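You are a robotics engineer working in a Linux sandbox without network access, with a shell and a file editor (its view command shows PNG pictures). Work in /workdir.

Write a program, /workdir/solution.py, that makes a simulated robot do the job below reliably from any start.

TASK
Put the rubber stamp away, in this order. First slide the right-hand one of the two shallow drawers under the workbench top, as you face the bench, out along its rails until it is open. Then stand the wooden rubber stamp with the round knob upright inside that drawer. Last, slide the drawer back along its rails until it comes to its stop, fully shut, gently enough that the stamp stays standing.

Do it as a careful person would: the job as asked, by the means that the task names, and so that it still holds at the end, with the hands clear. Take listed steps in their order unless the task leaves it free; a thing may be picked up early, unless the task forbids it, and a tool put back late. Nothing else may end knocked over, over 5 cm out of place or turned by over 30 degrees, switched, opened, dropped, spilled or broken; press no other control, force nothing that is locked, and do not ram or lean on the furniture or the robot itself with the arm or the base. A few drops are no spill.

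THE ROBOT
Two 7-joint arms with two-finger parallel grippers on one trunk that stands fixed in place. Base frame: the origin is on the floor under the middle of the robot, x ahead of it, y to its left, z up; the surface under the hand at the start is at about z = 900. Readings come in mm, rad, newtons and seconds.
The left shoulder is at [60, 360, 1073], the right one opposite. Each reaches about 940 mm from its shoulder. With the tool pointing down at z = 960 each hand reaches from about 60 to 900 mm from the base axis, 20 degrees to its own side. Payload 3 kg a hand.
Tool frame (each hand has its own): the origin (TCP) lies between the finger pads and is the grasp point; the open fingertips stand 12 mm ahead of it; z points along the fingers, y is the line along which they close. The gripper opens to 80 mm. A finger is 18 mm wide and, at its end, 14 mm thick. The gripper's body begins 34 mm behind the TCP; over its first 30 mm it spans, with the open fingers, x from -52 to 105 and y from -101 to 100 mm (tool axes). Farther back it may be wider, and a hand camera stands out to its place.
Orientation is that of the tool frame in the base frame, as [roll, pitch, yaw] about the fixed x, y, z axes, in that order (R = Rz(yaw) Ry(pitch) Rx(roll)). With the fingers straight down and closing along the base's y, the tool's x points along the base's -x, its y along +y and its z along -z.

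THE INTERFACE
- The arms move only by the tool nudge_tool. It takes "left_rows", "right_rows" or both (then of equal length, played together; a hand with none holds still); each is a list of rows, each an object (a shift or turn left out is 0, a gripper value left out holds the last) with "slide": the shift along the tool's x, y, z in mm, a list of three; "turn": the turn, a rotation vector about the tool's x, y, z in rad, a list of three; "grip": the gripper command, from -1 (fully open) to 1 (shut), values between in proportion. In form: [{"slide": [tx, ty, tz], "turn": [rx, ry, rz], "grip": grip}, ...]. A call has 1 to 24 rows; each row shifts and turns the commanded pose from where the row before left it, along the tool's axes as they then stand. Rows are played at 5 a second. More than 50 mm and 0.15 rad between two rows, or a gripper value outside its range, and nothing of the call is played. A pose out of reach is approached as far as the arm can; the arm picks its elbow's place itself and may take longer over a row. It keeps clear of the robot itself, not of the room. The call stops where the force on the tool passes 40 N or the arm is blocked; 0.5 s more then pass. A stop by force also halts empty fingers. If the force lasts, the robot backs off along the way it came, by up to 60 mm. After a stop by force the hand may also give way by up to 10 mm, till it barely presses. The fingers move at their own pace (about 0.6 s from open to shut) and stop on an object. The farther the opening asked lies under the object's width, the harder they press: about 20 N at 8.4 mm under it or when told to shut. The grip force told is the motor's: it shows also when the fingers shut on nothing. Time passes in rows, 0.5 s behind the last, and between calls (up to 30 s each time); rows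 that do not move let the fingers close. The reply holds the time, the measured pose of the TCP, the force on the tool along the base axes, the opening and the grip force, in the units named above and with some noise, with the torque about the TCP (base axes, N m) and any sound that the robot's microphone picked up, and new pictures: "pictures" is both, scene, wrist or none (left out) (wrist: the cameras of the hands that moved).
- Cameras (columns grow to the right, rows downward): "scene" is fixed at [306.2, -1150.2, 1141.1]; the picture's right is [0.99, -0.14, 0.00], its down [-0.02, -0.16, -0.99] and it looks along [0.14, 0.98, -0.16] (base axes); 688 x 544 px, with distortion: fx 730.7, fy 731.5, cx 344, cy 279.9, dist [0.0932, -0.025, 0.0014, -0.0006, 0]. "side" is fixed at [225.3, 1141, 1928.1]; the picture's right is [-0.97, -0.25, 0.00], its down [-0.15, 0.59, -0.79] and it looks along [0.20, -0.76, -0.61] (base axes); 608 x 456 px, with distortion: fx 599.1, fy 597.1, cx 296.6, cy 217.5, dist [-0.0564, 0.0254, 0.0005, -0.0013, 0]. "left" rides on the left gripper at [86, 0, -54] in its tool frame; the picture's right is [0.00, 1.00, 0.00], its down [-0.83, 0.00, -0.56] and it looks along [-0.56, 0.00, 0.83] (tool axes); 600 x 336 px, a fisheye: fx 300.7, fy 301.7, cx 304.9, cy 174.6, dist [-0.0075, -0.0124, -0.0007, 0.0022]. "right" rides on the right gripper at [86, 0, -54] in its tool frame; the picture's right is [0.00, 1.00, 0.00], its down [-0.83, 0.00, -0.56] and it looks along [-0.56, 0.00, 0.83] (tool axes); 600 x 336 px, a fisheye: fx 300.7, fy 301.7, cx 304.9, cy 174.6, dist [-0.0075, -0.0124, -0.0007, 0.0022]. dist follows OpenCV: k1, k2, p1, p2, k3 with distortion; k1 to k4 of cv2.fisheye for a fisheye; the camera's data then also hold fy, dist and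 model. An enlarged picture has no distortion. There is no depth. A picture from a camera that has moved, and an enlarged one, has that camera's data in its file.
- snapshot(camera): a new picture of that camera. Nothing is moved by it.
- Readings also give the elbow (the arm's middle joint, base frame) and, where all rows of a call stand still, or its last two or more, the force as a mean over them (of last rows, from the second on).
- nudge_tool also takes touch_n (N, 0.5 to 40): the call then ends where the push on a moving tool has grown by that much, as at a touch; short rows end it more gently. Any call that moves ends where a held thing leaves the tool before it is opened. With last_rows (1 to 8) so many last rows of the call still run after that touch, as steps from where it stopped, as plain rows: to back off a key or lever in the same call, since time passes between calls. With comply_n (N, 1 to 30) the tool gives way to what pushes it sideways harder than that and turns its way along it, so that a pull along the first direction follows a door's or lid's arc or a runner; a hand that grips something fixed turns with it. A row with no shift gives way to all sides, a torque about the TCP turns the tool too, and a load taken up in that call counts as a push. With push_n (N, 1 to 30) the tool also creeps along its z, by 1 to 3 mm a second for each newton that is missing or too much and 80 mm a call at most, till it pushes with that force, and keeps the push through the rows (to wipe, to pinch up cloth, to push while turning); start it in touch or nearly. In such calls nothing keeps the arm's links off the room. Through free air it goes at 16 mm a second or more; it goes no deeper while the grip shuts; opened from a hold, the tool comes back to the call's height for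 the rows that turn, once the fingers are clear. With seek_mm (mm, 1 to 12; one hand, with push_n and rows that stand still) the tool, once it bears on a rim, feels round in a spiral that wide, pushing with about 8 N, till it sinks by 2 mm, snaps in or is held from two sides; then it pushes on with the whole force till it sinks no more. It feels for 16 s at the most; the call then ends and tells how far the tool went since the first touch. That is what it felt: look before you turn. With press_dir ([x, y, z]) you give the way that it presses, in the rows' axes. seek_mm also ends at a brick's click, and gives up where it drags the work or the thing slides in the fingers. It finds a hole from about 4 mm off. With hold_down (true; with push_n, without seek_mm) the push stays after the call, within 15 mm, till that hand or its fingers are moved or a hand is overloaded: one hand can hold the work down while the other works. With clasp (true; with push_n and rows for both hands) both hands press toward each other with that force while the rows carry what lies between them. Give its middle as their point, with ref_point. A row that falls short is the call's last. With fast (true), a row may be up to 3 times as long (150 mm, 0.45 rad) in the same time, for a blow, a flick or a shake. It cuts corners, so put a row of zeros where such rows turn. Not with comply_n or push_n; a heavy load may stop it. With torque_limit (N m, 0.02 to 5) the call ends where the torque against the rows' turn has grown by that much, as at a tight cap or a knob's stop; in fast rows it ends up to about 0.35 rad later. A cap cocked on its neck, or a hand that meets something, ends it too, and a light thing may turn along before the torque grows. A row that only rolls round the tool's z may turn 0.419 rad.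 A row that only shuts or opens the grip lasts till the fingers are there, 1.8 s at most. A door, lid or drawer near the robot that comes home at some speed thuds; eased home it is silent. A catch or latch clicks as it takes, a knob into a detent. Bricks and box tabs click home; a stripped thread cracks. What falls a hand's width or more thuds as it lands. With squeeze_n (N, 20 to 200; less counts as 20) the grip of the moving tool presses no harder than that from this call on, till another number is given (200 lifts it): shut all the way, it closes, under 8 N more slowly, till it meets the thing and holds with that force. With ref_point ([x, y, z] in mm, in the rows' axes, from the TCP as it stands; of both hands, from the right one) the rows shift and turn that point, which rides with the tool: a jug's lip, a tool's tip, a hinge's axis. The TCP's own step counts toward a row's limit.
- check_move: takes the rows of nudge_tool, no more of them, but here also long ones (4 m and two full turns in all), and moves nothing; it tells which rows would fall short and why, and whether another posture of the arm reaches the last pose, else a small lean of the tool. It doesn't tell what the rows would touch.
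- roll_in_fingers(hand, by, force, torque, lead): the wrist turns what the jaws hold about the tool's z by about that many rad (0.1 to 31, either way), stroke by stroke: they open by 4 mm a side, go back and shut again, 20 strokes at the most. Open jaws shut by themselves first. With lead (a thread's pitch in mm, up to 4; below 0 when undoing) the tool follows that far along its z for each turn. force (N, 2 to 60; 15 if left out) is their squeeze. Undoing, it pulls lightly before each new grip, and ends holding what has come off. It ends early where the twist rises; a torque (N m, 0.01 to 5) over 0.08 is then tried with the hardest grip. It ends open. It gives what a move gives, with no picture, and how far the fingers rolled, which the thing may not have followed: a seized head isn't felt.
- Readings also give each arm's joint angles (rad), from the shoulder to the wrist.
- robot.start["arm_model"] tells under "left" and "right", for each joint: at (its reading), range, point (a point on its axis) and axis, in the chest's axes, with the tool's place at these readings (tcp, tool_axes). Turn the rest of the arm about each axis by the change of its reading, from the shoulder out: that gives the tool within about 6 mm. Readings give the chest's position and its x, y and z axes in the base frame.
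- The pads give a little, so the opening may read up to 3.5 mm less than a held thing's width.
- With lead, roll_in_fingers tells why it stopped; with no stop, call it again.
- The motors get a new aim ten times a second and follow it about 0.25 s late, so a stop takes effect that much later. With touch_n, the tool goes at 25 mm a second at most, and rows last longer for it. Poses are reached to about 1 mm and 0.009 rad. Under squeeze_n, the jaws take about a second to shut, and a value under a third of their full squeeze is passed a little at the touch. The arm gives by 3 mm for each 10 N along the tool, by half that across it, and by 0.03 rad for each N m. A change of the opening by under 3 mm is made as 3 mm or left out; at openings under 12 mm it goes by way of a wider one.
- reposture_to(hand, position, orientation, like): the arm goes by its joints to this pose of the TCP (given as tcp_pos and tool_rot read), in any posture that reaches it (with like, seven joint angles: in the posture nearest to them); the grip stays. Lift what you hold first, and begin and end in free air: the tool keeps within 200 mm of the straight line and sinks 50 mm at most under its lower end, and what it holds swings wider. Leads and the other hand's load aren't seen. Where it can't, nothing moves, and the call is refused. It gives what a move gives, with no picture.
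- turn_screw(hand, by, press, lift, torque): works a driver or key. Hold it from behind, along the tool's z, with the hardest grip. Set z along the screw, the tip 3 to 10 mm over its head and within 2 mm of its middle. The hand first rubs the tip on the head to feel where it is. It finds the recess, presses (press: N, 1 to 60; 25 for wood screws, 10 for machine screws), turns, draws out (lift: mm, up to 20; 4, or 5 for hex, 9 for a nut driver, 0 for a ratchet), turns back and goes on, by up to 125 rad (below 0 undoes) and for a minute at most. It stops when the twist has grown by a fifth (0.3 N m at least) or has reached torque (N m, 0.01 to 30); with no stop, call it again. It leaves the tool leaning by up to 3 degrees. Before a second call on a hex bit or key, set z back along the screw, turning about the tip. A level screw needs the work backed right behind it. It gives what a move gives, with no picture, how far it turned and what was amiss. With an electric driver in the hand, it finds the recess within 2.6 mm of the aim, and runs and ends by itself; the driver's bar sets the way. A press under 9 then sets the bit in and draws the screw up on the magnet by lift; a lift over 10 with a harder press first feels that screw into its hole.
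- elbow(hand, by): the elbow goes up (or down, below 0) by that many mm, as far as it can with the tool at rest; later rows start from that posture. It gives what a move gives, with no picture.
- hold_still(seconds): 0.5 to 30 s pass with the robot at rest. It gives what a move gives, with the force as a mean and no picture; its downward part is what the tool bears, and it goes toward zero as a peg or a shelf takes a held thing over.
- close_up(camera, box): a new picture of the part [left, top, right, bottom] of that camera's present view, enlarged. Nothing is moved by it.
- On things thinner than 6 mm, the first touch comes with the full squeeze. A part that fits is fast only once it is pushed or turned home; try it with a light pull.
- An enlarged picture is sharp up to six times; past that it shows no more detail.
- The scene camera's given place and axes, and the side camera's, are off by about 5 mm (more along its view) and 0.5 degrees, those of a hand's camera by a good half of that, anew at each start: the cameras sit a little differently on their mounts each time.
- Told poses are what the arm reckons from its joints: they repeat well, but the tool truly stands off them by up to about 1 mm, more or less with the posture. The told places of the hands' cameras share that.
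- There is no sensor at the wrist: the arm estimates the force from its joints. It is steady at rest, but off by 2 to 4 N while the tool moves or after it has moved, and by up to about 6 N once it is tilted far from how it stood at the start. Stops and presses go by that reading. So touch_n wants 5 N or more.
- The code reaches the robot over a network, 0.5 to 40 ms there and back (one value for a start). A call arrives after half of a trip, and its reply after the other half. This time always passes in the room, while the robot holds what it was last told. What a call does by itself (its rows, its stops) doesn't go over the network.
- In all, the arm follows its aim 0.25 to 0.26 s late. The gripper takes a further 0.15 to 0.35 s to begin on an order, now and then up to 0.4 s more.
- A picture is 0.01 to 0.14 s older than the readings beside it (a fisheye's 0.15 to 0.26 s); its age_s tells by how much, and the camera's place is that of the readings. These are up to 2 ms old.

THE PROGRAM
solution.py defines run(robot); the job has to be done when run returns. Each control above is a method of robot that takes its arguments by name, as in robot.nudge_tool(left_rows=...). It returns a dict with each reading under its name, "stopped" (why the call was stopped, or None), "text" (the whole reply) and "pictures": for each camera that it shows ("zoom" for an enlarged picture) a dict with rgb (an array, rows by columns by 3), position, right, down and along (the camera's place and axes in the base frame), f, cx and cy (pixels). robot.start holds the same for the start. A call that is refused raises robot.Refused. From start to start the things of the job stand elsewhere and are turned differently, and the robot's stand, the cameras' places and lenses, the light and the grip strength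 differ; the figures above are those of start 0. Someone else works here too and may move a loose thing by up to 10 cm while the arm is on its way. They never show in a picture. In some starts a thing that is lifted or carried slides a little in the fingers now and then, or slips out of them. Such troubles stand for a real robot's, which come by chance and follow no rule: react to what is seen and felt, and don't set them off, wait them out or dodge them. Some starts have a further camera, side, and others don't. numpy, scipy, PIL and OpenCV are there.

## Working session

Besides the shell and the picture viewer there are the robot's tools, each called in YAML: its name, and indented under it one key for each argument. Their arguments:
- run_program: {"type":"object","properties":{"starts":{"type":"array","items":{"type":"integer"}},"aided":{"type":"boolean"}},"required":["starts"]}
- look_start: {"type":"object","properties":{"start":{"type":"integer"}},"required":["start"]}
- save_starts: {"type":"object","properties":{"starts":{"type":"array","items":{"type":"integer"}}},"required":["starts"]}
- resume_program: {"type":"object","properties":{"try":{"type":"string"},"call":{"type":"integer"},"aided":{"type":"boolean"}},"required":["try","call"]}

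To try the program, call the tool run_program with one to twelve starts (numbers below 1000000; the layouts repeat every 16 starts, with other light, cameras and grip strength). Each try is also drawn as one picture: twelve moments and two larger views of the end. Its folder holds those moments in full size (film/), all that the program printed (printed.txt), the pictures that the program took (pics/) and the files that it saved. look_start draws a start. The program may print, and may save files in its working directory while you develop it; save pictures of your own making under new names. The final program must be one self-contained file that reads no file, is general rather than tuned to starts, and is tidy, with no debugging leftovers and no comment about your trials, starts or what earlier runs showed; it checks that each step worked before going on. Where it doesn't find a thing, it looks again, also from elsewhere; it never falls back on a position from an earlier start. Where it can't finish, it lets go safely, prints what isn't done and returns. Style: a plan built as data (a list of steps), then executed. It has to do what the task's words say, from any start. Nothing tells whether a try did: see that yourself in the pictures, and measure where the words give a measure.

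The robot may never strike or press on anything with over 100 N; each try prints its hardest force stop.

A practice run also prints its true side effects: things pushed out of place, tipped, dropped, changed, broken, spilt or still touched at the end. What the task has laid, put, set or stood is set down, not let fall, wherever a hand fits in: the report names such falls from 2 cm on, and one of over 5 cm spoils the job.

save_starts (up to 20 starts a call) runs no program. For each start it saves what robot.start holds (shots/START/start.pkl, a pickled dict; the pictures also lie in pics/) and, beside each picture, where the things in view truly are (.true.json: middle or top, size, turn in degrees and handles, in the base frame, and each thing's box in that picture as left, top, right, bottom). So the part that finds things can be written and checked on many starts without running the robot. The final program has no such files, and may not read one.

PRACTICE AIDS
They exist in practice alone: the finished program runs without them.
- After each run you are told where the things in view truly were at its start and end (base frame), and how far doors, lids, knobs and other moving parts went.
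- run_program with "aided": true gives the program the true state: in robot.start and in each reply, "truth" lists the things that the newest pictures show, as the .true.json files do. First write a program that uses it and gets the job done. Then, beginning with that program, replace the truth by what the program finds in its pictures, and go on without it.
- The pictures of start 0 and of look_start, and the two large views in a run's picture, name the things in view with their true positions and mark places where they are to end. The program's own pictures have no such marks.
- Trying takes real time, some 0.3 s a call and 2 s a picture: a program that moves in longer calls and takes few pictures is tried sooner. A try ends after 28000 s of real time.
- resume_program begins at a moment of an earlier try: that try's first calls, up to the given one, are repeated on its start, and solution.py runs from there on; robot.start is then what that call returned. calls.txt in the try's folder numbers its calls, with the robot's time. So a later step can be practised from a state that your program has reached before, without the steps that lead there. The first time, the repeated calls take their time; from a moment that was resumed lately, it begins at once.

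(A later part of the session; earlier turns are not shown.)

```bash
cd /workdir && cat mk.sh && wc -l p_*.py && cat p_head.py p_job.py
```

```text
cd /workdir; cat p_head.py p_vision.py p_motion.py p_job.py "$@" > solution.py; python -c "import ast;ast.parse(open('solution.py').read())"; python -m pyflakes solution.py 2>/dev/null | head
   50 p_dev.py
   22 p_drop.py
  247 p_head.py
  427 p_job.py
  277 p_motion.py
   14 p_test.py
  252 p_vision.py
 1289 total
"""Put the rubber stamp away in the right-hand drawer of the workbench.

The hand cameras find the bench, the handle and the stamp; touch finds the drawer's stops and its floor.
PLAN, at the end of the file, lists the steps. Lengths are mm, angles rad, forces N; positions are in the
robot's base frame.
"""
from dataclasses import dataclass, replace
from functools import partial
from itertools import islice, product
from operator import itemgetter
from typing import Callable

import cv2
import numpy as np
from scipy.ndimage import map_coordinates
from scipy.optimize import minimize
from scipy.spatial.transform import Rotation

UP = np.array([0.0, 0.0, 1.0])
ALL_ROUND = np.arange(8) * np.pi / 4

# The robot.
SHOULDER = {"left": np.array([60.0, 360.0, 1073.0]), "right": np.array([60.0, -360.0, 1073.0])}
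PARK = {"left": np.array([330.0, 420.0, 1200.0]), "right": np.array([330.0, -420.0, 1200.0])}
STAND_FRONT, STAND_HALF_WIDTH = 160.0, 490.0
WRIST_OVER_TOOL = [1.0, 0.3, -0.1, 2.2, -1.7, 0.7, -2.3]
ELBOW_UP = [0.5, 0.0, 0.2, 1.9, 0.0, 1.25, 0.7]
WRIST_ROLL_MIDDLE = {"left": -0.785, "right": 0.785}
HALF_STRETCHED, GIVE_PER_NEWTON = 490.0, 0.15

# The hand, in its tool frame.
FULL_OPENING, FINGERTIP, FINGER_HALF_WIDTH, PAD_MIDDLE = 80.0, 12.7, 9.0, 2.5
CAMERA, CAMERA_AIM = np.array([86.0, 0.0, -54.0]), 0.42
PAD_OUTLINE = np.array([[9, 9.5, 9.4], [9, -0.8, 9.3], [-7.8, 0.7, 11.4],
                        [-8, 0.5, -5.6], [-8.4, 8.7, -5.6], [9, 9.7, -4.6]])
HAND_BOXES = [((-30, 30), (-101, 101), (-105, -36)), ((-52, 105), (-26, 26), (-85, -42)),
              ((-48, 48), (-85, 85), (-150, -105)), ((-48, 48), (-48, 48), (-275, -150))]
WRIST_BEHIND, WRIST_ASIDE, WRIST_RADIUS = 212.0, 88.0, 58.0

# The bench, measured from the middle of the shut drawer's handle bar.
TOP_Z, TOP_LENGTH, TOP_DEPTH, TOP_THICKNESS, TOP_OVERHANG = 900.0, 1880.0, 600.0, 36.0, 16.0
BAR_BELOW_TOP, BAR_FROM_END, BAR_RADIUS = 102.0, 518.0, 6.0
HALF_BOW = [(0, 8), (0, 20), (1, 32), (3, 44), (7, 54), (15, 61), (40, 56), (40, 72)]
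FRONT_OUTER, FRONT_INNER, RIM_ABOVE_BAR, FLOOR_BELOW_BAR = 40.0, 58.0, 60.0, 51.0
DRAWER_HALF_WIDTH, DRAWER_INNER_HALF_WIDTH = 422.0, 390.0
AJAR, LEAST_OPEN, LONGEST_PULL = 110.0, 200.0, 480.0
DIP = 0.84

# The stamp, measured from the middle of its sole; its handle as (height, radius).
BLOCK = (31.0, 16.0, 19.0)
NECK = [(18, 8), (37.5, 6.7)]
KNOB = [(37.5, 6.7), (55, 13.3), (62.5, 15), (69, 13.6), (74, 9.5), (77, 4)]
KNOB_HEIGHT, KNOB_WIDTH = 62.0, 30.0
APPROACH = 110.0

# Colours as log(red / green) and log(green / blue); the stamp's is counted from the bench's wood.
GREY, WOOD, STAMP_OVER_WOOD = np.array([-0.04, 0.02]), np.array([0.13, 0.26]), np.array([0.16, 0.19])


class Failed(Exception):
    """A step did not do what it should."""


def require(condition, otherwise):
    if not condition:
        raise Failed(otherwise)


# ---------------------------------------------------------------- geometry

def unit(v):
    return v / np.linalg.norm(v, axis=-1, keepdims=True)


def distance(a, b):
    return np.linalg.norm(a - b)


def wrap(angle):
    return (angle + np.pi) % (2 * np.pi) - np.pi


def heading(yaw):
    return np.array([np.cos(yaw), np.sin(yaw), 0.0])


def bearing(v):
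    return np.arctan2(v[1], v[0])


def grid(*ranges):
    return np.stack(np.meshgrid(*ranges, indexing="ij"), -1).reshape(-1, len(ranges)).astype(float)


def span(reach, step):
    return np.arange(-reach, reach + step / 2, step)


def climb(score, start, steps):
    """The nearest maximum of score and its value; steps give the scale of each unknown."""
    simplex = np.vstack([np.zeros(len(steps)), np.eye(len(steps))])
    found = minimize(lambda x: -score(start + x * steps), simplex[0], method="Nelder-Mead",
                     options={"initial_simplex": simplex, "xatol": 0.05, "fatol": 1e-3})
    return start + found.x * steps, -found.fun


@dataclass
class Pose:
    """A hand with level jaws: the fingers point down and lean toward yaw; the camera rides behind them."""
    pos: np.ndarray
    yaw: float
    lean: float = 0.0

    @property
    def rot(self):
        z = np.sin(self.lean) * heading(self.yaw) - np.cos(self.lean) * UP
        y = heading(self.yaw + np.pi / 2)
        return np.column_stack([np.cross(y, z), y, z])

    def shifted(self, by):
        return replace(self, pos=self.pos + by)

    def back(self, by):
        return self.shifted(-by * self.rot[:, 2])

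    def at_height(self, z):
        return replace(self, pos=np.append(self.pos[:2], z))


def between(poses, step=np.inf, turn=0.5):
    """The way through poses, without the first, cut into pieces no longer than step and turn."""
    way = []
    for a, b in zip(poses, poses[1:]):
        count = max(distance(a.pos, b.pos) / step, abs(b.yaw - a.yaw) / turn, abs(b.lean - a.lean) / turn, 1)
        way += [Pose(a.pos + part * (b.pos - a.pos), a.yaw + part * (b.yaw - a.yaw), a.lean + part * (b.lean - a.lean))
                for part in np.linspace(0, 1, int(np.ceil(count)) + 1)[1:]]
    return way


@dataclass
class Bench:
    """The bench's frame: from the shut handle's middle, into the bench, to the left and up."""
    bar: np.ndarray
    yaw: float
    slid: float = 0.0

    @property
    def axes(self):
        return np.column_stack([heading(self.yaw), heading(self.yaw + np.pi / 2), UP])

    @property
    def inward(self):
        return heading(self.yaw)

    @property
    def top_z(self):
        return self.bar[2] + BAR_BELOW_TOP

    @property
    def floor_z(self):
        return self.bar[2] - FLOOR_BELOW_BAR

    def at(self, inward=0.0, left=0.0, up=0.0):
        return self.place(np.array([inward, left, up]))

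    def place(self, points):
        return self.bar + points @ self.axes.T

    def local(self, points):
        return (points - self.bar) @ self.axes

    def on_top(self, point):
        inward, left, _ = self.local(point)
        return (point[2] > self.top_z and -TOP_OVERHANG - 20 < inward < TOP_DEPTH - 100
                and 0 < left + BAR_FROM_END < TOP_LENGTH)

    def in_drawer(self, point):
        inward, left, _ = self.local(point)
        return (point[2] < self.top_z and FRONT_INNER < inward + self.slid < TOP_DEPTH
                and abs(left) < DRAWER_INNER_HALF_WIDTH)

    def under(self, point):
        """The spot on the top, or else on the drawer's floor, that lies under a point."""
        return np.append(point[:2], self.top_z if self.on_top(point) else self.floor_z)

    def hides(self, point, eye):
        """Whether the top lies between an eye and a point."""
        inward, _, up = self.local(np.linspace(eye, point, 60)).T
        return ((inward > -TOP_OVERHANG) & (up < BAR_BELOW_TOP) & (up > BAR_BELOW_TOP - TOP_THICKNESS)).any()

    def clearance(self, points):
        """How far the nearest of points is from the top, and from the drawer's walls and floor."""
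        inward, left, up = self.local(points).T
        top = np.maximum(-TOP_OVERHANG - inward, np.abs(up - BAR_BELOW_TOP + TOP_THICKNESS / 2) - TOP_THICKNESS / 2)
        inside = np.minimum.reduce([inward + self.slid - FRONT_INNER, DRAWER_INNER_HALF_WIDTH - np.abs(left),
                                    up + FLOOR_BELOW_BAR])
        return np.minimum(top, np.maximum(inside, up - RIM_ABOVE_BAR)).min()

    def free_travel(self):
        """How far the drawer can come out before its front nears the robot's stand."""
        for slid in np.arange(0, LONGEST_PULL, 2):
            x, y, _ = self.place(grid([FRONT_OUTER - slid - 8], span(DRAWER_HALF_WIDTH, 2), [0])).T
            if ((x < STAND_FRONT) & (np.abs(y) < STAND_HALF_WIDTH)).any():
                break
        return slid


def rings(profile):
    return np.array([radius * heading(angle) + height * UP
                     for height, radius in profile for angle in np.arange(16) * np.pi / 8])


BLOCK_CORNERS = grid([-1, 1], [-1, 1], [0, 1]) * BLOCK
STAMP_PARTS = [BLOCK_CORNERS * [0.95, 0.86, 0.76] + 3.5 * UP, rings(NECK), rings(KNOB)]
STAMP_RESTS = [Rotation.from_euler(axis, angle).as_matrix() for axis, angle in (("x", 0), ("x", 1.59), ("y", 1.92))]


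@dataclass
class Stamp:
    """The stamp's pose: the middle of its knob, and its axes."""
    knob: np.ndarray
    rot: np.ndarray

    @classmethod
    def resting(cls, x, y, yaw, rest, surface):
        rot = Rotation.from_euler("z", yaw).as_matrix() @ rest
        return cls(np.array([x, y, surface - cls(np.zeros(3), rot).lowest]), rot)

    def place(self, points):
        return self.knob + (points - KNOB_HEIGHT * UP) @ self.rot.T

    def carried(self, start, end):
        """Where the stamp is after the hand that holds it has gone from start to end."""
        turn = end.rot @ start.rot.T
        return Stamp(end.pos + turn @ (self.knob - start.pos), turn @ self.rot)

    @property
    def outline(self):
        return self.place(np.vstack(STAMP_PARTS))

    @property
    def lowest(self):
        return min(self.place(BLOCK_CORNERS)[:, 2].min(), self.knob[2] - KNOB_WIDTH / 2)

    @property
    def upright(self):
        return self.rot[2, 2] > np.cos(0.35)


# ---------------------------------------------------------------- the job

class Job:
    """The steps of the job and what they have found out so far."""

    def __init__(self, robot):
        readings = dict(robot.start)
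        self.hands = [Hand(robot, name, readings) for name in SHOULDER]
        self.bench_views = [hand.view(robot.start["pictures"][hand.name]) for hand in self.hands]
        self.bench = None
        self.puller = None
        self.at_handle = False
        self.handle_view = None
        self.grip_depth = -PAD_MIDDLE
        self.rest_force = np.zeros(3)
        self.last_spot = None
        self.top_view = None
        self.find = None
        self.move = None
        self.tried_holds = []

    # Getting about

    def by_nearness(self, point):
        return sorted(self.hands, key=lambda hand: distance(SHOULDER[hand.name], point))

    def strain(self, hand):
        """How far from half stretched an arm comes if it pulls the drawer out."""
        shut = self.bench.at(-WRIST_BEHIND)
        out = self.bench.at(-self.bench.free_travel() - WRIST_BEHIND * np.cos(DIP), 0, WRIST_BEHIND * np.sin(DIP))
        return max(abs(distance(wrist, SHOULDER[hand.name]) - HALF_STRETCHED) for wrist in (shut, out))

    def bar_rot(self, dip):
        """Tool axes at the handle: the jaws close across the bar, the fingers dip below the horizontal."""
        z = np.cos(dip) * self.bench.inward - np.sin(dip) * UP
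        x = self.bench.axes[:, 1] * (1 if self.puller.name == "right" else -1)
        return np.column_stack([x, np.cross(z, x), z])

    def rise(self, hand):
        """Take an empty hand out of the drawer or off the top, and straighten its arm in free air."""
        bench = self.bench
        if self.at_handle and hand is self.puller:
            ajar = hand.pos - hand.rot[:, 2] * (35 if bench.slid > AJAR - 20 else 80)
            above = np.append((ajar + 15 * bench.inward)[:2], bench.bar[2] + 135)
            clear = bench.at(-170, 0, 270)
            hand.follow([(ajar, hand.rot), (above, hand.rot if bench.slid > AJAR - 20 else self.bar_rot(0.3)),
                         (clear, self.bar_rot(DIP))])
        else:
            inward, left, up = bench.local(hand.pos)
            straight = abs(hand.pose.lean) < 0.5 and abs(hand.pose.yaw - hand.azimuth(hand.pos)) < 1.5
            if up > 190 and straight and not hand.contorted:
                return
            now = replace(hand.pose, pos=hand.pos)
            out = now.at_height(max(now.pos[2], bench.top_z + 130))
            if not has_room(bench, hand, between([now, out], step=25), margin=3) and abs(now.lean) < 1:
                out = now.back((out.pos[2] - now.pos[2]) / np.cos(now.lean))
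            clear = bench.at(np.clip(inward, -190, -150), left, 300)
            why = hand.play(hand.rows([(out.pos, hand.rot), (clear, hand.rot)], step=45))
            require(not why or (why == OUT_OF_REACH and hand.pos[2] > bench.top_z), why)
        hand.pose = Pose(clear, bench.yaw)
        hand.reposture(clear, hand.pose.rot, ELBOW_UP)
        self.at_handle = False
        hand.set_jaws(FULL_OPENING)

    def park(self, hand):
        if not hand.parked:
            if self.bench:
                self.rise(hand)
            hand.travel([Pose(PARK[hand.name], 0.0)])
            hand.parked = True

    def park_hands(self):
        for hand in self.hands:
            self.park(hand)

    def make_way(self, hand):
        self.park(self.hands[1 - self.hands.index(hand)])

    def look_from(self, pose):
        """A view from pose by the nearer hand that reaches it, or None."""
        for hand in self.by_nearness(pose.pos):
            self.make_way(hand)
            self.rise(hand)
            way = [pose.at_height(max(pose.pos[2], self.bench.top_z + 200)), pose]
            if hand.can_follow(hand.path(way)):
                hand.travel(way)
                return hand.look()
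        return None

    def let_go(self):
        """Set down what a hand still holds and open the jaws."""
        for hand in self.hands:
            if self.at_handle and hand is self.puller:
                hand.set_jaws(32)
            elif not hand.parked:
                if hand.holds(KNOB_WIDTH):
                    hand.feel(-UP * (hand.pos[2] - self.bench.floor_z))
                hand.set_jaws(FULL_OPENING)

    # The bench and its drawer

    def find_bench(self):
        """Fit the bench to the views from the parked hands, then to views of its right end till it settles."""
        self.park_hands()
        turn = (len(self.bench_views) % 3 - 2) * 0.7 if self.bench_views[2:] else 0.0
        for hand in self.hands:
            hand.travel([Pose(PARK[hand.name], turn * np.sign(-SHOULDER[hand.name][1]))])
            self.bench_views.append(hand.look())
        self.bench, _ = fit_outline(self.bench_views)
        for inward, left in ((-190, -200), (-220, -380), (-260, 0)):
            view = self.look_from(Pose(self.bench.at(inward, left, 370), self.bench.yaw))
            self.bench_views += [view] if view else []
            before = self.bench
            self.bench, end_seen = fit_outline(self.bench_views)
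            if end_seen and distance(before.bar, self.bench.bar) < 60 and abs(before.yaw - self.bench.yaw) < 0.1:
                return
        raise Failed("the bench's right end is not in view")

    def find_handle(self):
        """Look at the top's edge and the handle under it from near by."""
        for inward, left, up in ((-110, 0, 175), (-150, -90, 200), (-150, 90, 200)):
            view = self.look_from(Pose(self.bench.at(inward, left, up), self.bench.yaw, 0.4))
            if view:
                bench = fit_edge(view, self.bench)
                bench.bar, quality = fit_handle([view], bench, (10, 200, 0))
                if quality > 0.5:
                    self.bench, self.handle_view = bench, view
                    self.puller = min(self.hands, key=self.strain)
                    return
        raise Failed("no handle is in view under the top")

    def turn_to_handle(self):
        """Bring the pulling arm into the posture in which its wrist stays above the drawer."""
        if not self.at_handle:
            self.make_way(self.puller)
            self.rise(self.puller)
            self.puller.travel([Pose(self.bench.at(-170, 0, 300), self.bench.yaw)])
            self.puller.set_jaws(32)
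            self.puller.reposture(self.bench.at(-170, 0, 270), self.bar_rot(DIP), WRIST_OVER_TOOL)
            self.at_handle = True

    def touch_bar(self, touch_n=7.0):
        """Feel for the bar with shut fingertips; returns how far inward of its shut place it is."""
        hand = self.puller
        hand.follow([(self.bench.at(-42), self.bar_rot(0))], step=15)
        hand.set_jaws(0)
        require(hand.feel(self.bench.inward * 42, touch_n), "the fingertips did not meet the handle")
        inward = self.bench.local(hand.pos)[0] + FINGERTIP + BAR_RADIUS
        hand.shift(self.bench.inward * -12)
        return inward

    def measure_handle(self):
        """A level look gives the bar's height, a touch its depth."""
        self.turn_to_handle()
        self.puller.follow([(self.bench.at(-90), self.bar_rot(0))])
        bar, quality = fit_handle([self.handle_view, self.puller.look()], self.bench, (16, 12, 24))
        require(quality > 0.5, "the handle is not where it seemed to be")
        if abs(bar[2] - self.bench.bar[2]) < 8:
            bar[2] = self.bench.bar[2]
        self.bench.bar = bar
        self.bench.bar = self.bench.at(self.touch_bar())

    def take_bar(self, dip, depth=-PAD_MIDDLE):
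        """Grip the bar where the drawer now stands, with the tool's origin depth beyond the bar's middle."""
        hand, rot = self.puller, self.bar_rot(dip)
        grip = self.bench.at(-self.bench.slid) + depth * rot[:, 2]
        hand.set_jaws(32)
        if distance(hand.pos, grip) > 100:
            hand.follow([(grip + 135 * UP - 10 * self.bench.inward, rot), (grip - 35 * rot[:, 2], rot)])
        hand.follow([(grip, rot)], step=5, touch_n=10)
        self.rest_force, self.grip_depth = hand.force, depth * np.cos(dip)
        hand.set_jaws(20, 16.5, 13, 9.5, 0)
        require(hand.holds(2 * BAR_RADIUS), "the fingers missed the handle")

    def slide(self, to, step, **options):
        """Slide the held drawer till it is out by that much, giving way sideways; True if it came to a stop."""
        hand, bench = self.puller, self.bench
        legs = int(np.ceil(abs(to - bench.slid) / 75))
        for leg in [(bench.slid - to) / max(legs, 1)] * legs:
            side = hand.force - self.rest_force
            side -= bench.inward * (side @ bench.inward)
            stopped = hand.shift(bench.inward * leg + GIVE_PER_NEWTON * side * (np.abs(side) > 3), step, **options)
            bench.slid = max(self.grip_depth - bench.local(hand.pos)[0], 0)
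            require(hand.holds(2 * BAR_RADIUS), "the handle slipped out of the fingers")
            if stopped:
                return True
        return False

    def ease_off_catch(self):
        self.bench.slid = 0.0
        self.puller.set_jaws(32)
        self.puller.follow([(self.bench.at(-30), self.bar_rot(0))], step=15)
        self.take_bar(0, depth=1.0)
        require(not self.slide(24, step=2) and not self.slide(AJAR, step=12), "the drawer does not come out")
        self.bench.slid -= 2.0

    def pull_open(self):
        """Pull with the hand dipped, to the rails' end or as far as the robot's own stand leaves room."""
        self.take_bar(DIP)
        limit = self.bench.free_travel()
        while self.slide(limit, step=3.2, touch_n=12):
            stop = self.bench.slid
            self.slide(min(stop + 5, limit), step=1.5)
            if self.bench.slid < stop + 2:
                self.slide(self.bench.slid - 5, step=2)
                break
        require(self.bench.slid > LEAST_OPEN, "the drawer does not open far enough")
        self.puller.set_jaws(32)
        self.rise(self.puller)

    def push_in(self):
        self.turn_to_handle()
        self.take_bar(DIP)
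        require(not self.slide(AJAR, step=12), "the drawer is blocked")

    def ease_home(self):
        self.take_bar(0)
        require(not self.slide(26, step=8), "the drawer is blocked")
        for _ in range(3):
            if self.slide(-12, step=2, touch_n=15) and self.bench.slid < 6:
                break
        self.puller.set_jaws(32)

    def check_shut(self):
        """The bar has to be where it was at first; if it is not, press the drawer home and feel again."""
        self.bench.slid = 0.0
        if self.touch_bar() < -1.2:
            self.touch_bar(touch_n=28)
            require(self.touch_bar() > -1.2, "the drawer is not fully shut")

    # The stamp

    def look_at(self, spot):
        """Look for the stamp at a spot, on the top from the front or in the drawer from above; returns the finds."""
        lean, height = (0.35, 260) if spot[2] > self.bench.bar[2] else (-0.1, 330)
        pose = Pose(spot, self.bench.yaw, lean)
        sight = replace(pose, lean=lean + CAMERA_AIM).rot[:, 2]
        inward, left, up = self.bench.local(spot + sight * height / sight[2] - pose.rot @ CAMERA)
        view = self.look_from(replace(pose, pos=self.bench.at(min(inward, -60), left, up)))
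        self.top_view = self.top_view or view
        return fit_stamp(view, self.bench) if view else []

    def search(self):
        """Look where the stamp was last, then all over the top and the drawer; returns the clearest view's finds."""
        bench = self.bench
        spots = [*bench.place(grid([60, 200], [0, 280, -280], [BAR_BELOW_TOP])),
                 *bench.place(grid([-90, 150 - bench.slid], [0, 230, -230], [-FLOOR_BELOW_BAR]))]
        if self.last_spot is not None:
            spots.append(self.last_spot)
        seen = []
        while spots and not any(finds[0].quality > 0.8 - 0.1 * len(seen) for finds in seen):
            if self.last_spot is not None:
                spots.sort(key=partial(distance, self.last_spot))
            finds = self.look_at(spots.pop(0))
            if finds:
                seen.append(finds)
                self.last_spot = bench.under(finds[0].stamp.knob)
        require(seen, "the stamp is nowhere in view")
        return max(seen, key=lambda finds: finds[0].quality)

    def find_stamp(self):
        """Search for the stamp unless its pose is known; where a view leaves doubt, look from the side as well."""
        if self.find:
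            return
        self.find, *rivals = self.search()
        if any(rival.quality > self.find.quality - 0.2 for rival in rivals):
            spot = self.bench.under(self.find.stamp.knob)
            aside = np.copysign(180, self.bench.local(spot)[1]) * self.bench.axes[:, 1]
            finds = self.look_at(spot - aside) or self.look_at(spot + aside) or [self.find]
            self.find = borne_out(finds, self.find)

    def choose_move(self):
        """Stand the stamp in the drawer; failing that, bring it to where it can be taken better next time."""
        bench, stamp = self.bench, self.find.stamp
        lefts = [np.clip(bench.local(stamp.knob)[1], -150, 150), 0, -100, 100, -200, 200]
        middle = (FRONT_INNER - bench.slid - TOP_OVERHANG) / 2
        drawer = [spot for spot in bench.place(grid([middle, -130, -100, -80], lefts[:4], [-FLOOR_BELOW_BAR]))
                  if bench.in_drawer(spot - 50 * bench.inward)]
        patch = grid(span(40, 10), span(50, 10), [0]) @ bench.axes.T
        top = [spot for spot in bench.place(grid([45], lefts, [BAR_BELOW_TOP]))
               if (self.top_view.sample(self.top_view.wood, spot + patch) > 0.5).mean() > 0.9]
        choices = [(grasps, partial(lifts, spots=drawer, stand=True)), (grasps, partial(lifts, spots=top, stand=True))]
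        if distance(bench.under(stamp.knob), drawer[0]) > 40:
            choices.append((presses, partial(drags, spot=drawer[0])))
        choices.append((grasps, partial(lifts, spots=drawer[:2] if middle < -140 else top, stand=False)))
        for hand in self.hands:
            self.rise(hand)
        self.make_way(self.by_nearness(stamp.knob)[0])
        moves = (plan_move(self.hands, stamp, bench, holds, carries, avoid)
                 for avoid in (self.tried_holds, []) for holds, carries in choices)
        self.move = next(filter(None, moves), None)
        if self.move is None:
            self.find = None
            raise Failed("the stamp is where no hand can take it")

    def correct_aim(self):
        """Look at the stamp from where the hand is, since it may have been moved."""
        move, earlier, self.find = self.move, self.find, None
        finds = fit_stamp(move.hand.look(), self.bench)
        require(finds, "the stamp is no longer where it was")
        self.find = fit_propped(borne_out(finds, earlier), earlier)
        stamp = self.find.stamp
        if distance(stamp.knob, move.stamp.knob) > 20 or stamp.rot[:, 2] @ move.stamp.rot[:, 2] < 0.98:
            self.tried_holds.pop()
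            raise Failed("the stamp is not as it seemed from farther off")
        move.aim_at(stamp)
        require(has_room(self.bench, move.hand, move.carry[:2], margin=2), "the hand has too little room")

    def close_in(self):
        """Approach the stamp, looking twice on the way and feeling for the last stretch."""
        move, hand = self.move, self.move.hand
        self.tried_holds.append(move.hold)
        self.make_way(hand)
        hand.travel(move.way_in[:1])
        for gap, step in ((APPROACH, 40), (60, 20)):
            hand.travel([move.short_of_hold(gap)], step=step)
            self.correct_aim()
        self.find = None
        if not move.stamp.upright:
            hand.set_jaws(0 if move.drags else KNOB_WIDTH + 16)
        hand.travel([move.short_of_hold(45)], step=20)
        blocked = hand.feel(move.hold.pos - hand.pos, touch_n=8) and hand.pos[2] > move.hold.pos[2] + 3
        if not blocked and distance(hand.pos, move.hold.pos) > 2.5:
            hand.feel(move.hold.pos - hand.pos, touch_n=8)
        require(distance(hand.pos, move.hold.pos) < (12 if move.drags else 5), "something is in the way of the hand")

    def drag(self):
        hand, (start, end) = self.move.hand, self.move.carry
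        rows = [{}] * 8 + hand.rows([(hand.pos + end.pos - start.pos, hand.rot)], step=10)
        hand.play(rows, push_n=9, press_dir=(-UP @ hand.rot).tolist())
        hand.shift(12 * UP)
        self.last_spot = self.bench.under(hand.pos)

    def pick_up(self):
        hand = self.move.hand
        view = hand.look()
        require(mean_seen(view.sample(view.stamp, self.move.stamp.knob + 0.15 * WRIST_POINTS), 0) > 0.3,
                "the knob is not between the fingers")
        hand.set_jaws(0)
        require(hand.holds(KNOB_WIDTH), "the fingers missed the knob")

    def set_down(self):
        """Carry the stamp, lower it till it touches, and let go."""
        hand, (_, lifted, over, place) = self.move.hand, self.move.carry
        try:
            hand.travel([lifted], step=12)
            hand.travel([over], step=25)
            hand.travel([place.shifted(35 * UP)], step=20)
            touched = hand.feel(-50 * UP, touch_n=6)
        finally:
            self.last_spot = self.bench.under(hand.pos)
        require(hand.holds(KNOB_WIDTH), "the stamp slipped out of the fingers")
        require(touched, "the stamp met nothing to stand on")
        hand.set_jaws(FULL_OPENING)

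    def move_stamp(self):
        if self.move.drags:
            self.drag()
        else:
            self.pick_up()
            self.set_down()

    def check_stamp(self):
        self.find_stamp()
        stamp = self.find.stamp
        require(stamp.upright and self.bench.in_drawer(stamp.knob), "it does not stand there yet")


# ---------------------------------------------------------------- the plan

@dataclass
class Step:
    """After a failure the plan goes on from the step back_to, or with this one, while tries are left."""
    what: str
    action: Callable
    back_to: Callable = None
    tries: int = 3


PLAN = [
    Step("find the workbench", Job.find_bench),
    Step("find the right-hand drawer's handle", Job.find_handle, back_to=Job.find_bench),
    Step("measure the handle", Job.measure_handle, back_to=Job.find_handle),
    Step("ease the drawer off its catch", Job.ease_off_catch),
    Step("slide the drawer open", Job.pull_open),
    Step("find the stamp", Job.find_stamp, tries=2),
    Step("choose how to take the stamp", Job.choose_move, back_to=Job.find_stamp),
    Step("bring the hand to the stamp", Job.close_in, back_to=Job.find_stamp, tries=10),
    Step("move the stamp", Job.move_stamp, back_to=Job.find_stamp, tries=8),
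    Step("see the stamp standing in the drawer", Job.check_stamp, back_to=Job.find_stamp, tries=8),
    Step("slide the drawer in", Job.push_in),
    Step("ease the drawer home", Job.ease_home),
    Step("feel that the drawer is shut", Job.check_shut),
    Step("take the hands clear", Job.park_hands),
]


def attempt(robot, action, job):
    """Run an action; returns why it failed, or None."""
    try:
        action(job)
    except (Failed, robot.Refused) as reason:
        return str(reason)
    return None


def run(robot):
    job = Job(robot)
    actions, tries_left = [step.action for step in PLAN], [step.tries for step in PLAN]
    index = 0
    while index < len(PLAN):
        step = PLAN[index]
        reason = attempt(robot, step.action, job)
        if reason is None:
            index += 1
            continue
        print(f"Could not {step.what}: {reason}.")
        attempt(robot, Job.let_go, job)
        tries_left[index] -= 1
        if not tries_left[index]:
            attempt(robot, Job.park_hands, job)
            print("Not done: " + "; ".join(step.what for step in PLAN[index:]) + ".")
            return
        index = actions.index(step.back_to or step.action)
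    print("The stamp stands in the drawer and the drawer is shut.")
```

```bash
cd /workdir && cat p_motion.py
```

```text
# ---------------------------------------------------------------- motion

OUT_OF_REACH = "the arm cannot reach that far"


class Hand:
    """One arm with its gripper and camera. Both hands share the latest readings."""

    def __init__(self, robot, name, readings):
        self.robot, self.name, self.readings = robot, name, readings
        self.mount_error = None
        self.pose = Pose(self.pos, bearing(self.rot[:, 1]) - np.pi / 2)
        self.parked = False

    def read(self, key):
        return np.array(self.readings[f"{self.name}_{key}"], float)

    @property
    def pos(self):
        return self.read("tcp_pos")

    @property
    def rot(self):
        return Rotation.from_euler("xyz", self.read("tool_rot")).as_matrix()

    @property
    def force(self):
        return self.read("contact_force")

    @property
    def contorted(self):
        """Whether the elbow has swung far out or the wrist is bent through its straight position."""
        _, _, swing, _, _, bend, _ = self.read("joint angles")
        return abs(swing) > 1.0 or bend < 0.2

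    def holds(self, width):
        return self.read("grasp_force") > 8 and abs(self.read("gripper_width") - width) < 0.3 * width

    def azimuth(self, point):
        return bearing(point - SHOULDER[self.name])

    def stretch(self, point):
        return np.linalg.norm((point - SHOULDER[self.name])[:2])

    def unwound(self, yaw, point):
        """The turn of yaw that lies within the range of the wrist's roll."""
        middle = self.azimuth(point) + WRIST_ROLL_MIDDLE[self.name]
        return middle + wrap(yaw - middle)

    def rows(self, path, step, turn=0.14):
        """Rows that lead in straight lines through the (position, axes) pairs of path."""
        pos, rot, rows = self.pos, self.rot, []
        for goal, goal_rot in path:
            twist = Rotation.from_matrix(rot.T @ goal_rot).as_rotvec()
            count = int(np.ceil(max(distance(goal, pos) / step, np.linalg.norm(twist) / turn, 1)))
            for _ in range(count):
                rows.append({"slide": (rot.T @ (goal - pos) / count).tolist(), "turn": (twist / count).tolist()})
                rot = rot @ Rotation.from_rotvec(twist / count).as_matrix()
            pos = goal
        return rows

    def play(self, rows, **options):
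        """Play rows; returns why they ended early, or None."""
        self.parked = False
        for first in range(0, len(rows), 24):
            reply = self.robot.nudge_tool(**{f"{self.name}_rows": rows[first:first + 24]}, **options)
            self.readings.update(reply)
            if "out of reach" in reply["text"]:
                return OUT_OF_REACH
            if reply["stopped"]:
                return reply["stopped"].split(";")[0].split(": ", 1)[-1]
        return None

    def shift(self, by, step=10.0, **options):
        """Move the commanded pose by a vector; returns why that ended early, or None."""
        return self.play(self.rows([(self.pos + by, self.rot)], step), **options)

    def feel(self, by, touch_n=7.0):
        """Creep by a vector; True if the tool met something on the way."""
        why = self.shift(by, step=2.1, touch_n=touch_n)
        require(why != OUT_OF_REACH, why)
        return why is not None

    def follow(self, path, step=45.0, **options):
        """Go through the (position, axes) pairs of path in free air."""
        why = self.play(self.rows(path, step), **options)
        if not why and distance(self.pos, path[-1][0]) > 2.5:
            why = self.play(self.rows(path[-1:], step), **options)
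        require(not why, why)

    def path(self, poses):
        return [(pose.pos, pose.rot) for pose in between([replace(self.pose, pos=self.pos), *poses])]

    def travel(self, poses, **options):
        path, self.pose = self.path(poses), poses[-1]
        self.follow(path, **options)

    def can_follow(self, path):
        try:
            reply = self.robot.check_move(**{f"{self.name}_rows": self.rows(path, step=4000.0, turn=7.0)})
        except self.robot.Refused:
            return False
        return "fall short" not in reply["text"]

    def reposture(self, pos, rot, like):
        orientation = Rotation.from_matrix(rot).as_euler("xyz").tolist()
        self.parked = False
        self.readings.update(
            self.robot.reposture_to(hand=self.name, position=pos.tolist(), orientation=orientation, like=like))
        require(not self.readings["stopped"] and distance(self.pos, pos) < 15, f"the {self.name} arm is stuck")

    def set_jaws(self, *openings):
        self.play([*({"grip": 1 - 2 * opening / FULL_OPENING} for opening in openings), {}, {}])

    def view(self, picture):
        """A picture just taken by this hand; the first that shows the open pads well calibrates the camera."""
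        taken = (picture, self.pos, self.rot, float(self.read("gripper_width")))
        if self.mount_error is None and taken[-1] > FULL_OPENING - 3:
            self.mount_error = fit_mount_error(View(*taken, np.zeros(3)))
        return View(*taken, np.zeros(3) if self.mount_error is None else self.mount_error)

    def look(self):
        self.readings.update(self.robot.hold_still(seconds=0.6))
        return self.view(self.robot.snapshot(camera=self.name)["pictures"][self.name])


# ---------------------------------------------------------------- planning a move of the stamp

def box_surface(box):
    points = grid(*(np.linspace(low, high, int((high - low) / 12) + 2) for low, high in box))
    return points[(np.isclose(points, np.array(box)[:, 0]) | np.isclose(points, np.array(box)[:, 1])).any(1)]


HAND_POINTS = np.vstack([box_surface(box) for box in HAND_BOXES])
WRIST_POINTS = WRIST_RADIUS * unit(box_surface([(-24, 24)] * 3))


def has_room(bench, hand, poses, margin=7.0):
    """Whether the hand's body and wrist keep clear of the bench and the drawer in all these poses."""
    for pose in poses:
        rot = pose.rot
        wrist = pose.pos - WRIST_BEHIND * rot[:, 2]
        to_elbow = SHOULDER[hand.name] + 150 * UP - wrist
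        wrist += WRIST_ASIDE * unit(to_elbow - rot[:, 2] * (to_elbow @ rot[:, 2]))
        if bench.clearance(np.vstack([pose.pos + HAND_POINTS @ rot.T, wrist + WRIST_POINTS])) < margin:
            return False
    return True


def clears_block(hold, stamp):
    """Whether the hand's body keeps off the stamp's block."""
    block = (stamp.place(BLOCK * grid(span(1, 0.5), [-1, 0, 1], [0, 1])) - hold.pos) @ hold.rot
    return not any(((block > low - 3) & (block < high + 3)).all(1).any() for low, high in np.swapaxes(HAND_BOXES, 1, 2))


def grasps(hand, stamp, bench):
    """Ways to take the knob, each with its cost; a lying stamp is taken across its length."""
    azimuth = hand.azimuth(stamp.knob)
    stretch = hand.stretch(stamp.knob) + 0.5 * (bench.top_z + KNOB_HEIGHT - stamp.knob[2])
    easy_lean = np.interp(stretch, [640, 760, 870], [0, 0.35, 0.73])
    if stamp.upright:
        yaws = [*(azimuth + span(1.5, 0.5)), *(bench.yaw + ALL_ROUND)]
        leans = [easy_lean, *span(0.5, 0.25), -0.73, 0.73]
    else:
        yaws, leans = bearing(stamp.rot[:, 2]) + np.array([0, np.pi]), [-0.7, -0.55, *span(0.4, 0.2)]
    for yaw, lean in product(yaws, leans):
        above_surface = stamp.knob[2] - stamp.lowest - 3 - FINGER_HALF_WIDTH * abs(np.sin(lean))
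        depth = min(above_surface / np.cos(lean) - FINGERTIP, 4.0)
        pose = Pose(stamp.knob, hand.unwound(yaw, stamp.knob), lean).back(-depth)
        off = pose.yaw - azimuth
        outward = lean * np.cos(off) - easy_lean
        yield np.hypot(outward, lean * np.sin(off)) + 3 * max(0, outward - 0.15) + 0.3 * abs(off), pose


def presses(hand, stamp, bench):
    """Ways to bring shut fingertips just over the block or the knob of a lying stamp, each with its cost."""
    spots = stamp.place(grid([0, -20, 20], [0], [BLOCK[2] / 2]))
    spots[:, 2] = stamp.place(BLOCK_CORNERS)[:, 2].max()
    for rank, spot in enumerate([] if stamp.upright else [*spots, stamp.knob + KNOB_WIDTH / 2 * UP]):
        for yaw, lean in product(bench.yaw + ALL_ROUND, [-1.1, -0.7, -0.35, 0, 0.35, 0.65]):
            pose = Pose(spot + 4 * UP, hand.unwound(yaw, spot), lean)
            pose.pos -= pose.rot @ [FINGER_HALF_WIDTH * np.sign(lean), 0, FINGERTIP]
            yield 0.2 * rank + abs(lean) + 0.3 * abs(pose.yaw - hand.azimuth(spot)), pose


def way_in(hand, hold, bench):
    """A way to the hold, along the fingers or from straight above, that has room and is in reach; or None."""
    for near in (hold.back(APPROACH), hold.shifted(APPROACH * UP)):
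        inward, left, _ = bench.local(near.pos)
        way = [replace(hold, pos=bench.at(min(inward, -120), left, 330)), near, hold]
        if has_room(bench, hand, between(way, step=20)) and hand.can_follow(hand.path(way)):
            return way
    return None


def placements(hand, stamp, grasp, bench, spots, stand):
    """Hand poses that put the held stamp on one of the spots, stood up or as it is, the easiest first."""
    tilt = np.arctan2(stamp.rot[:, 2] @ heading(grasp.yaw), stamp.rot[2, 2])
    lean = grasp.lean + tilt - np.sign(tilt) * min(abs(tilt), 0.15) if stand else grasp.lean
    options = []
    for rank, spot in enumerate(spots):
        azimuth = hand.azimuth(spot)
        for yaw in (azimuth, *(bench.yaw + ALL_ROUND)):
            pose = Pose(spot, hand.unwound(yaw, spot), lean)
            pose = pose.at_height(2 * spot[2] - stamp.carried(grasp, pose).lowest)
            body_over_top = spot[2] > bench.bar[2] and abs(lean) > 0.8 and pose.rot[:, 2] @ bench.inward < 0.4
            outstretched = max(0, pose.rot[:, 2] @ heading(azimuth) - 0.3)
            if not body_over_top:
                options.append((0.1 * rank + 0.3 * abs(pose.yaw - azimuth) + 3 * outstretched, pose))
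    return (pose for _, pose in sorted(options, key=itemgetter(0)) if has_room(bench, hand, [pose]))


def lifts(hand, stamp, grasp, bench, spots, stand):
    """For the easiest placements, the lowest way there on which the hand and the stamp have room."""
    for place in islice(placements(hand, stamp, grasp, bench, spots, stand), 8):
        for surface, slant in product((bench.floor_z, bench.top_z), (0, 1)):
            height = surface + KNOB_HEIGHT + 45
            lifted = grasp.back(slant * (height - grasp.pos[2]) / np.cos(grasp.lean)).at_height(height)
            carry = [grasp, lifted, place.at_height(height), place]
            way = between(carry, step=25, turn=0.2)
            block = np.vstack([stamp.carried(grasp, pose).place(BLOCK_CORNERS) for pose in way])
            if (height > max(grasp.pos[2], place.pos[2]) + 30 and bench.clearance(block + 12 * UP) > 6
                    and has_room(bench, hand, way)):
                yield carry
                break


def drags(hand, stamp, press, bench, spot):
    """Ways to draw a stamp over the drawer's floor to a spot, or part of the way there."""
    for part in (1, 0.6, 0.35):
        carry = [press, press.shifted(part * (spot - stamp.knob) * [1, 1, 0])]
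        if bench.in_drawer(stamp.knob) and has_room(bench, hand, between(carry, step=25)):
            yield carry


@dataclass
class Move:
    """One go at the stamp: the hand's way in, which ends at its hold, and its way from there with the stamp."""
    hand: Hand
    stamp: Stamp
    way_in: list
    carry: list

    @property
    def hold(self):
        return self.carry[0]

    @property
    def drags(self):
        return len(self.carry) == 2

    def short_of_hold(self, gap):
        return self.hold.shifted(gap * unit(self.way_in[1].pos - self.way_in[2].pos))

    def aim_at(self, stamp):
        self.carry[:2] = [pose.shifted(stamp.knob - self.stamp.knob) for pose in self.carry[:2]]
        self.stamp = stamp


def plan_move(hands, stamp, bench, holds, carries, avoid):
    """The easiest move that has room and is in reach, by none of the holds to avoid; or None."""
    options = [(cost + hand.stretch(stamp.knob) / 300, hand, hold)
               for hand in hands for cost, hold in holds(hand, stamp, bench)]
    for _, hand, hold in sorted(options, key=itemgetter(0)):
        tried = any(distance(hold.pos, other.pos) < 25 and distance(hold.rot, other.rot) < 0.4 for other in avoid)
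        if tried or not clears_block(hold, stamp) or not has_room(bench, hand, [hold]):
            continue
        way = None
        for carry in carries(hand, stamp, hold, bench):
            way = way or way_in(hand, hold, bench)
            if way is None:
                break
            if hand.can_follow(hand.path(way + carry[1:])):
                return Move(hand, stamp, way, carry)
    return None
```

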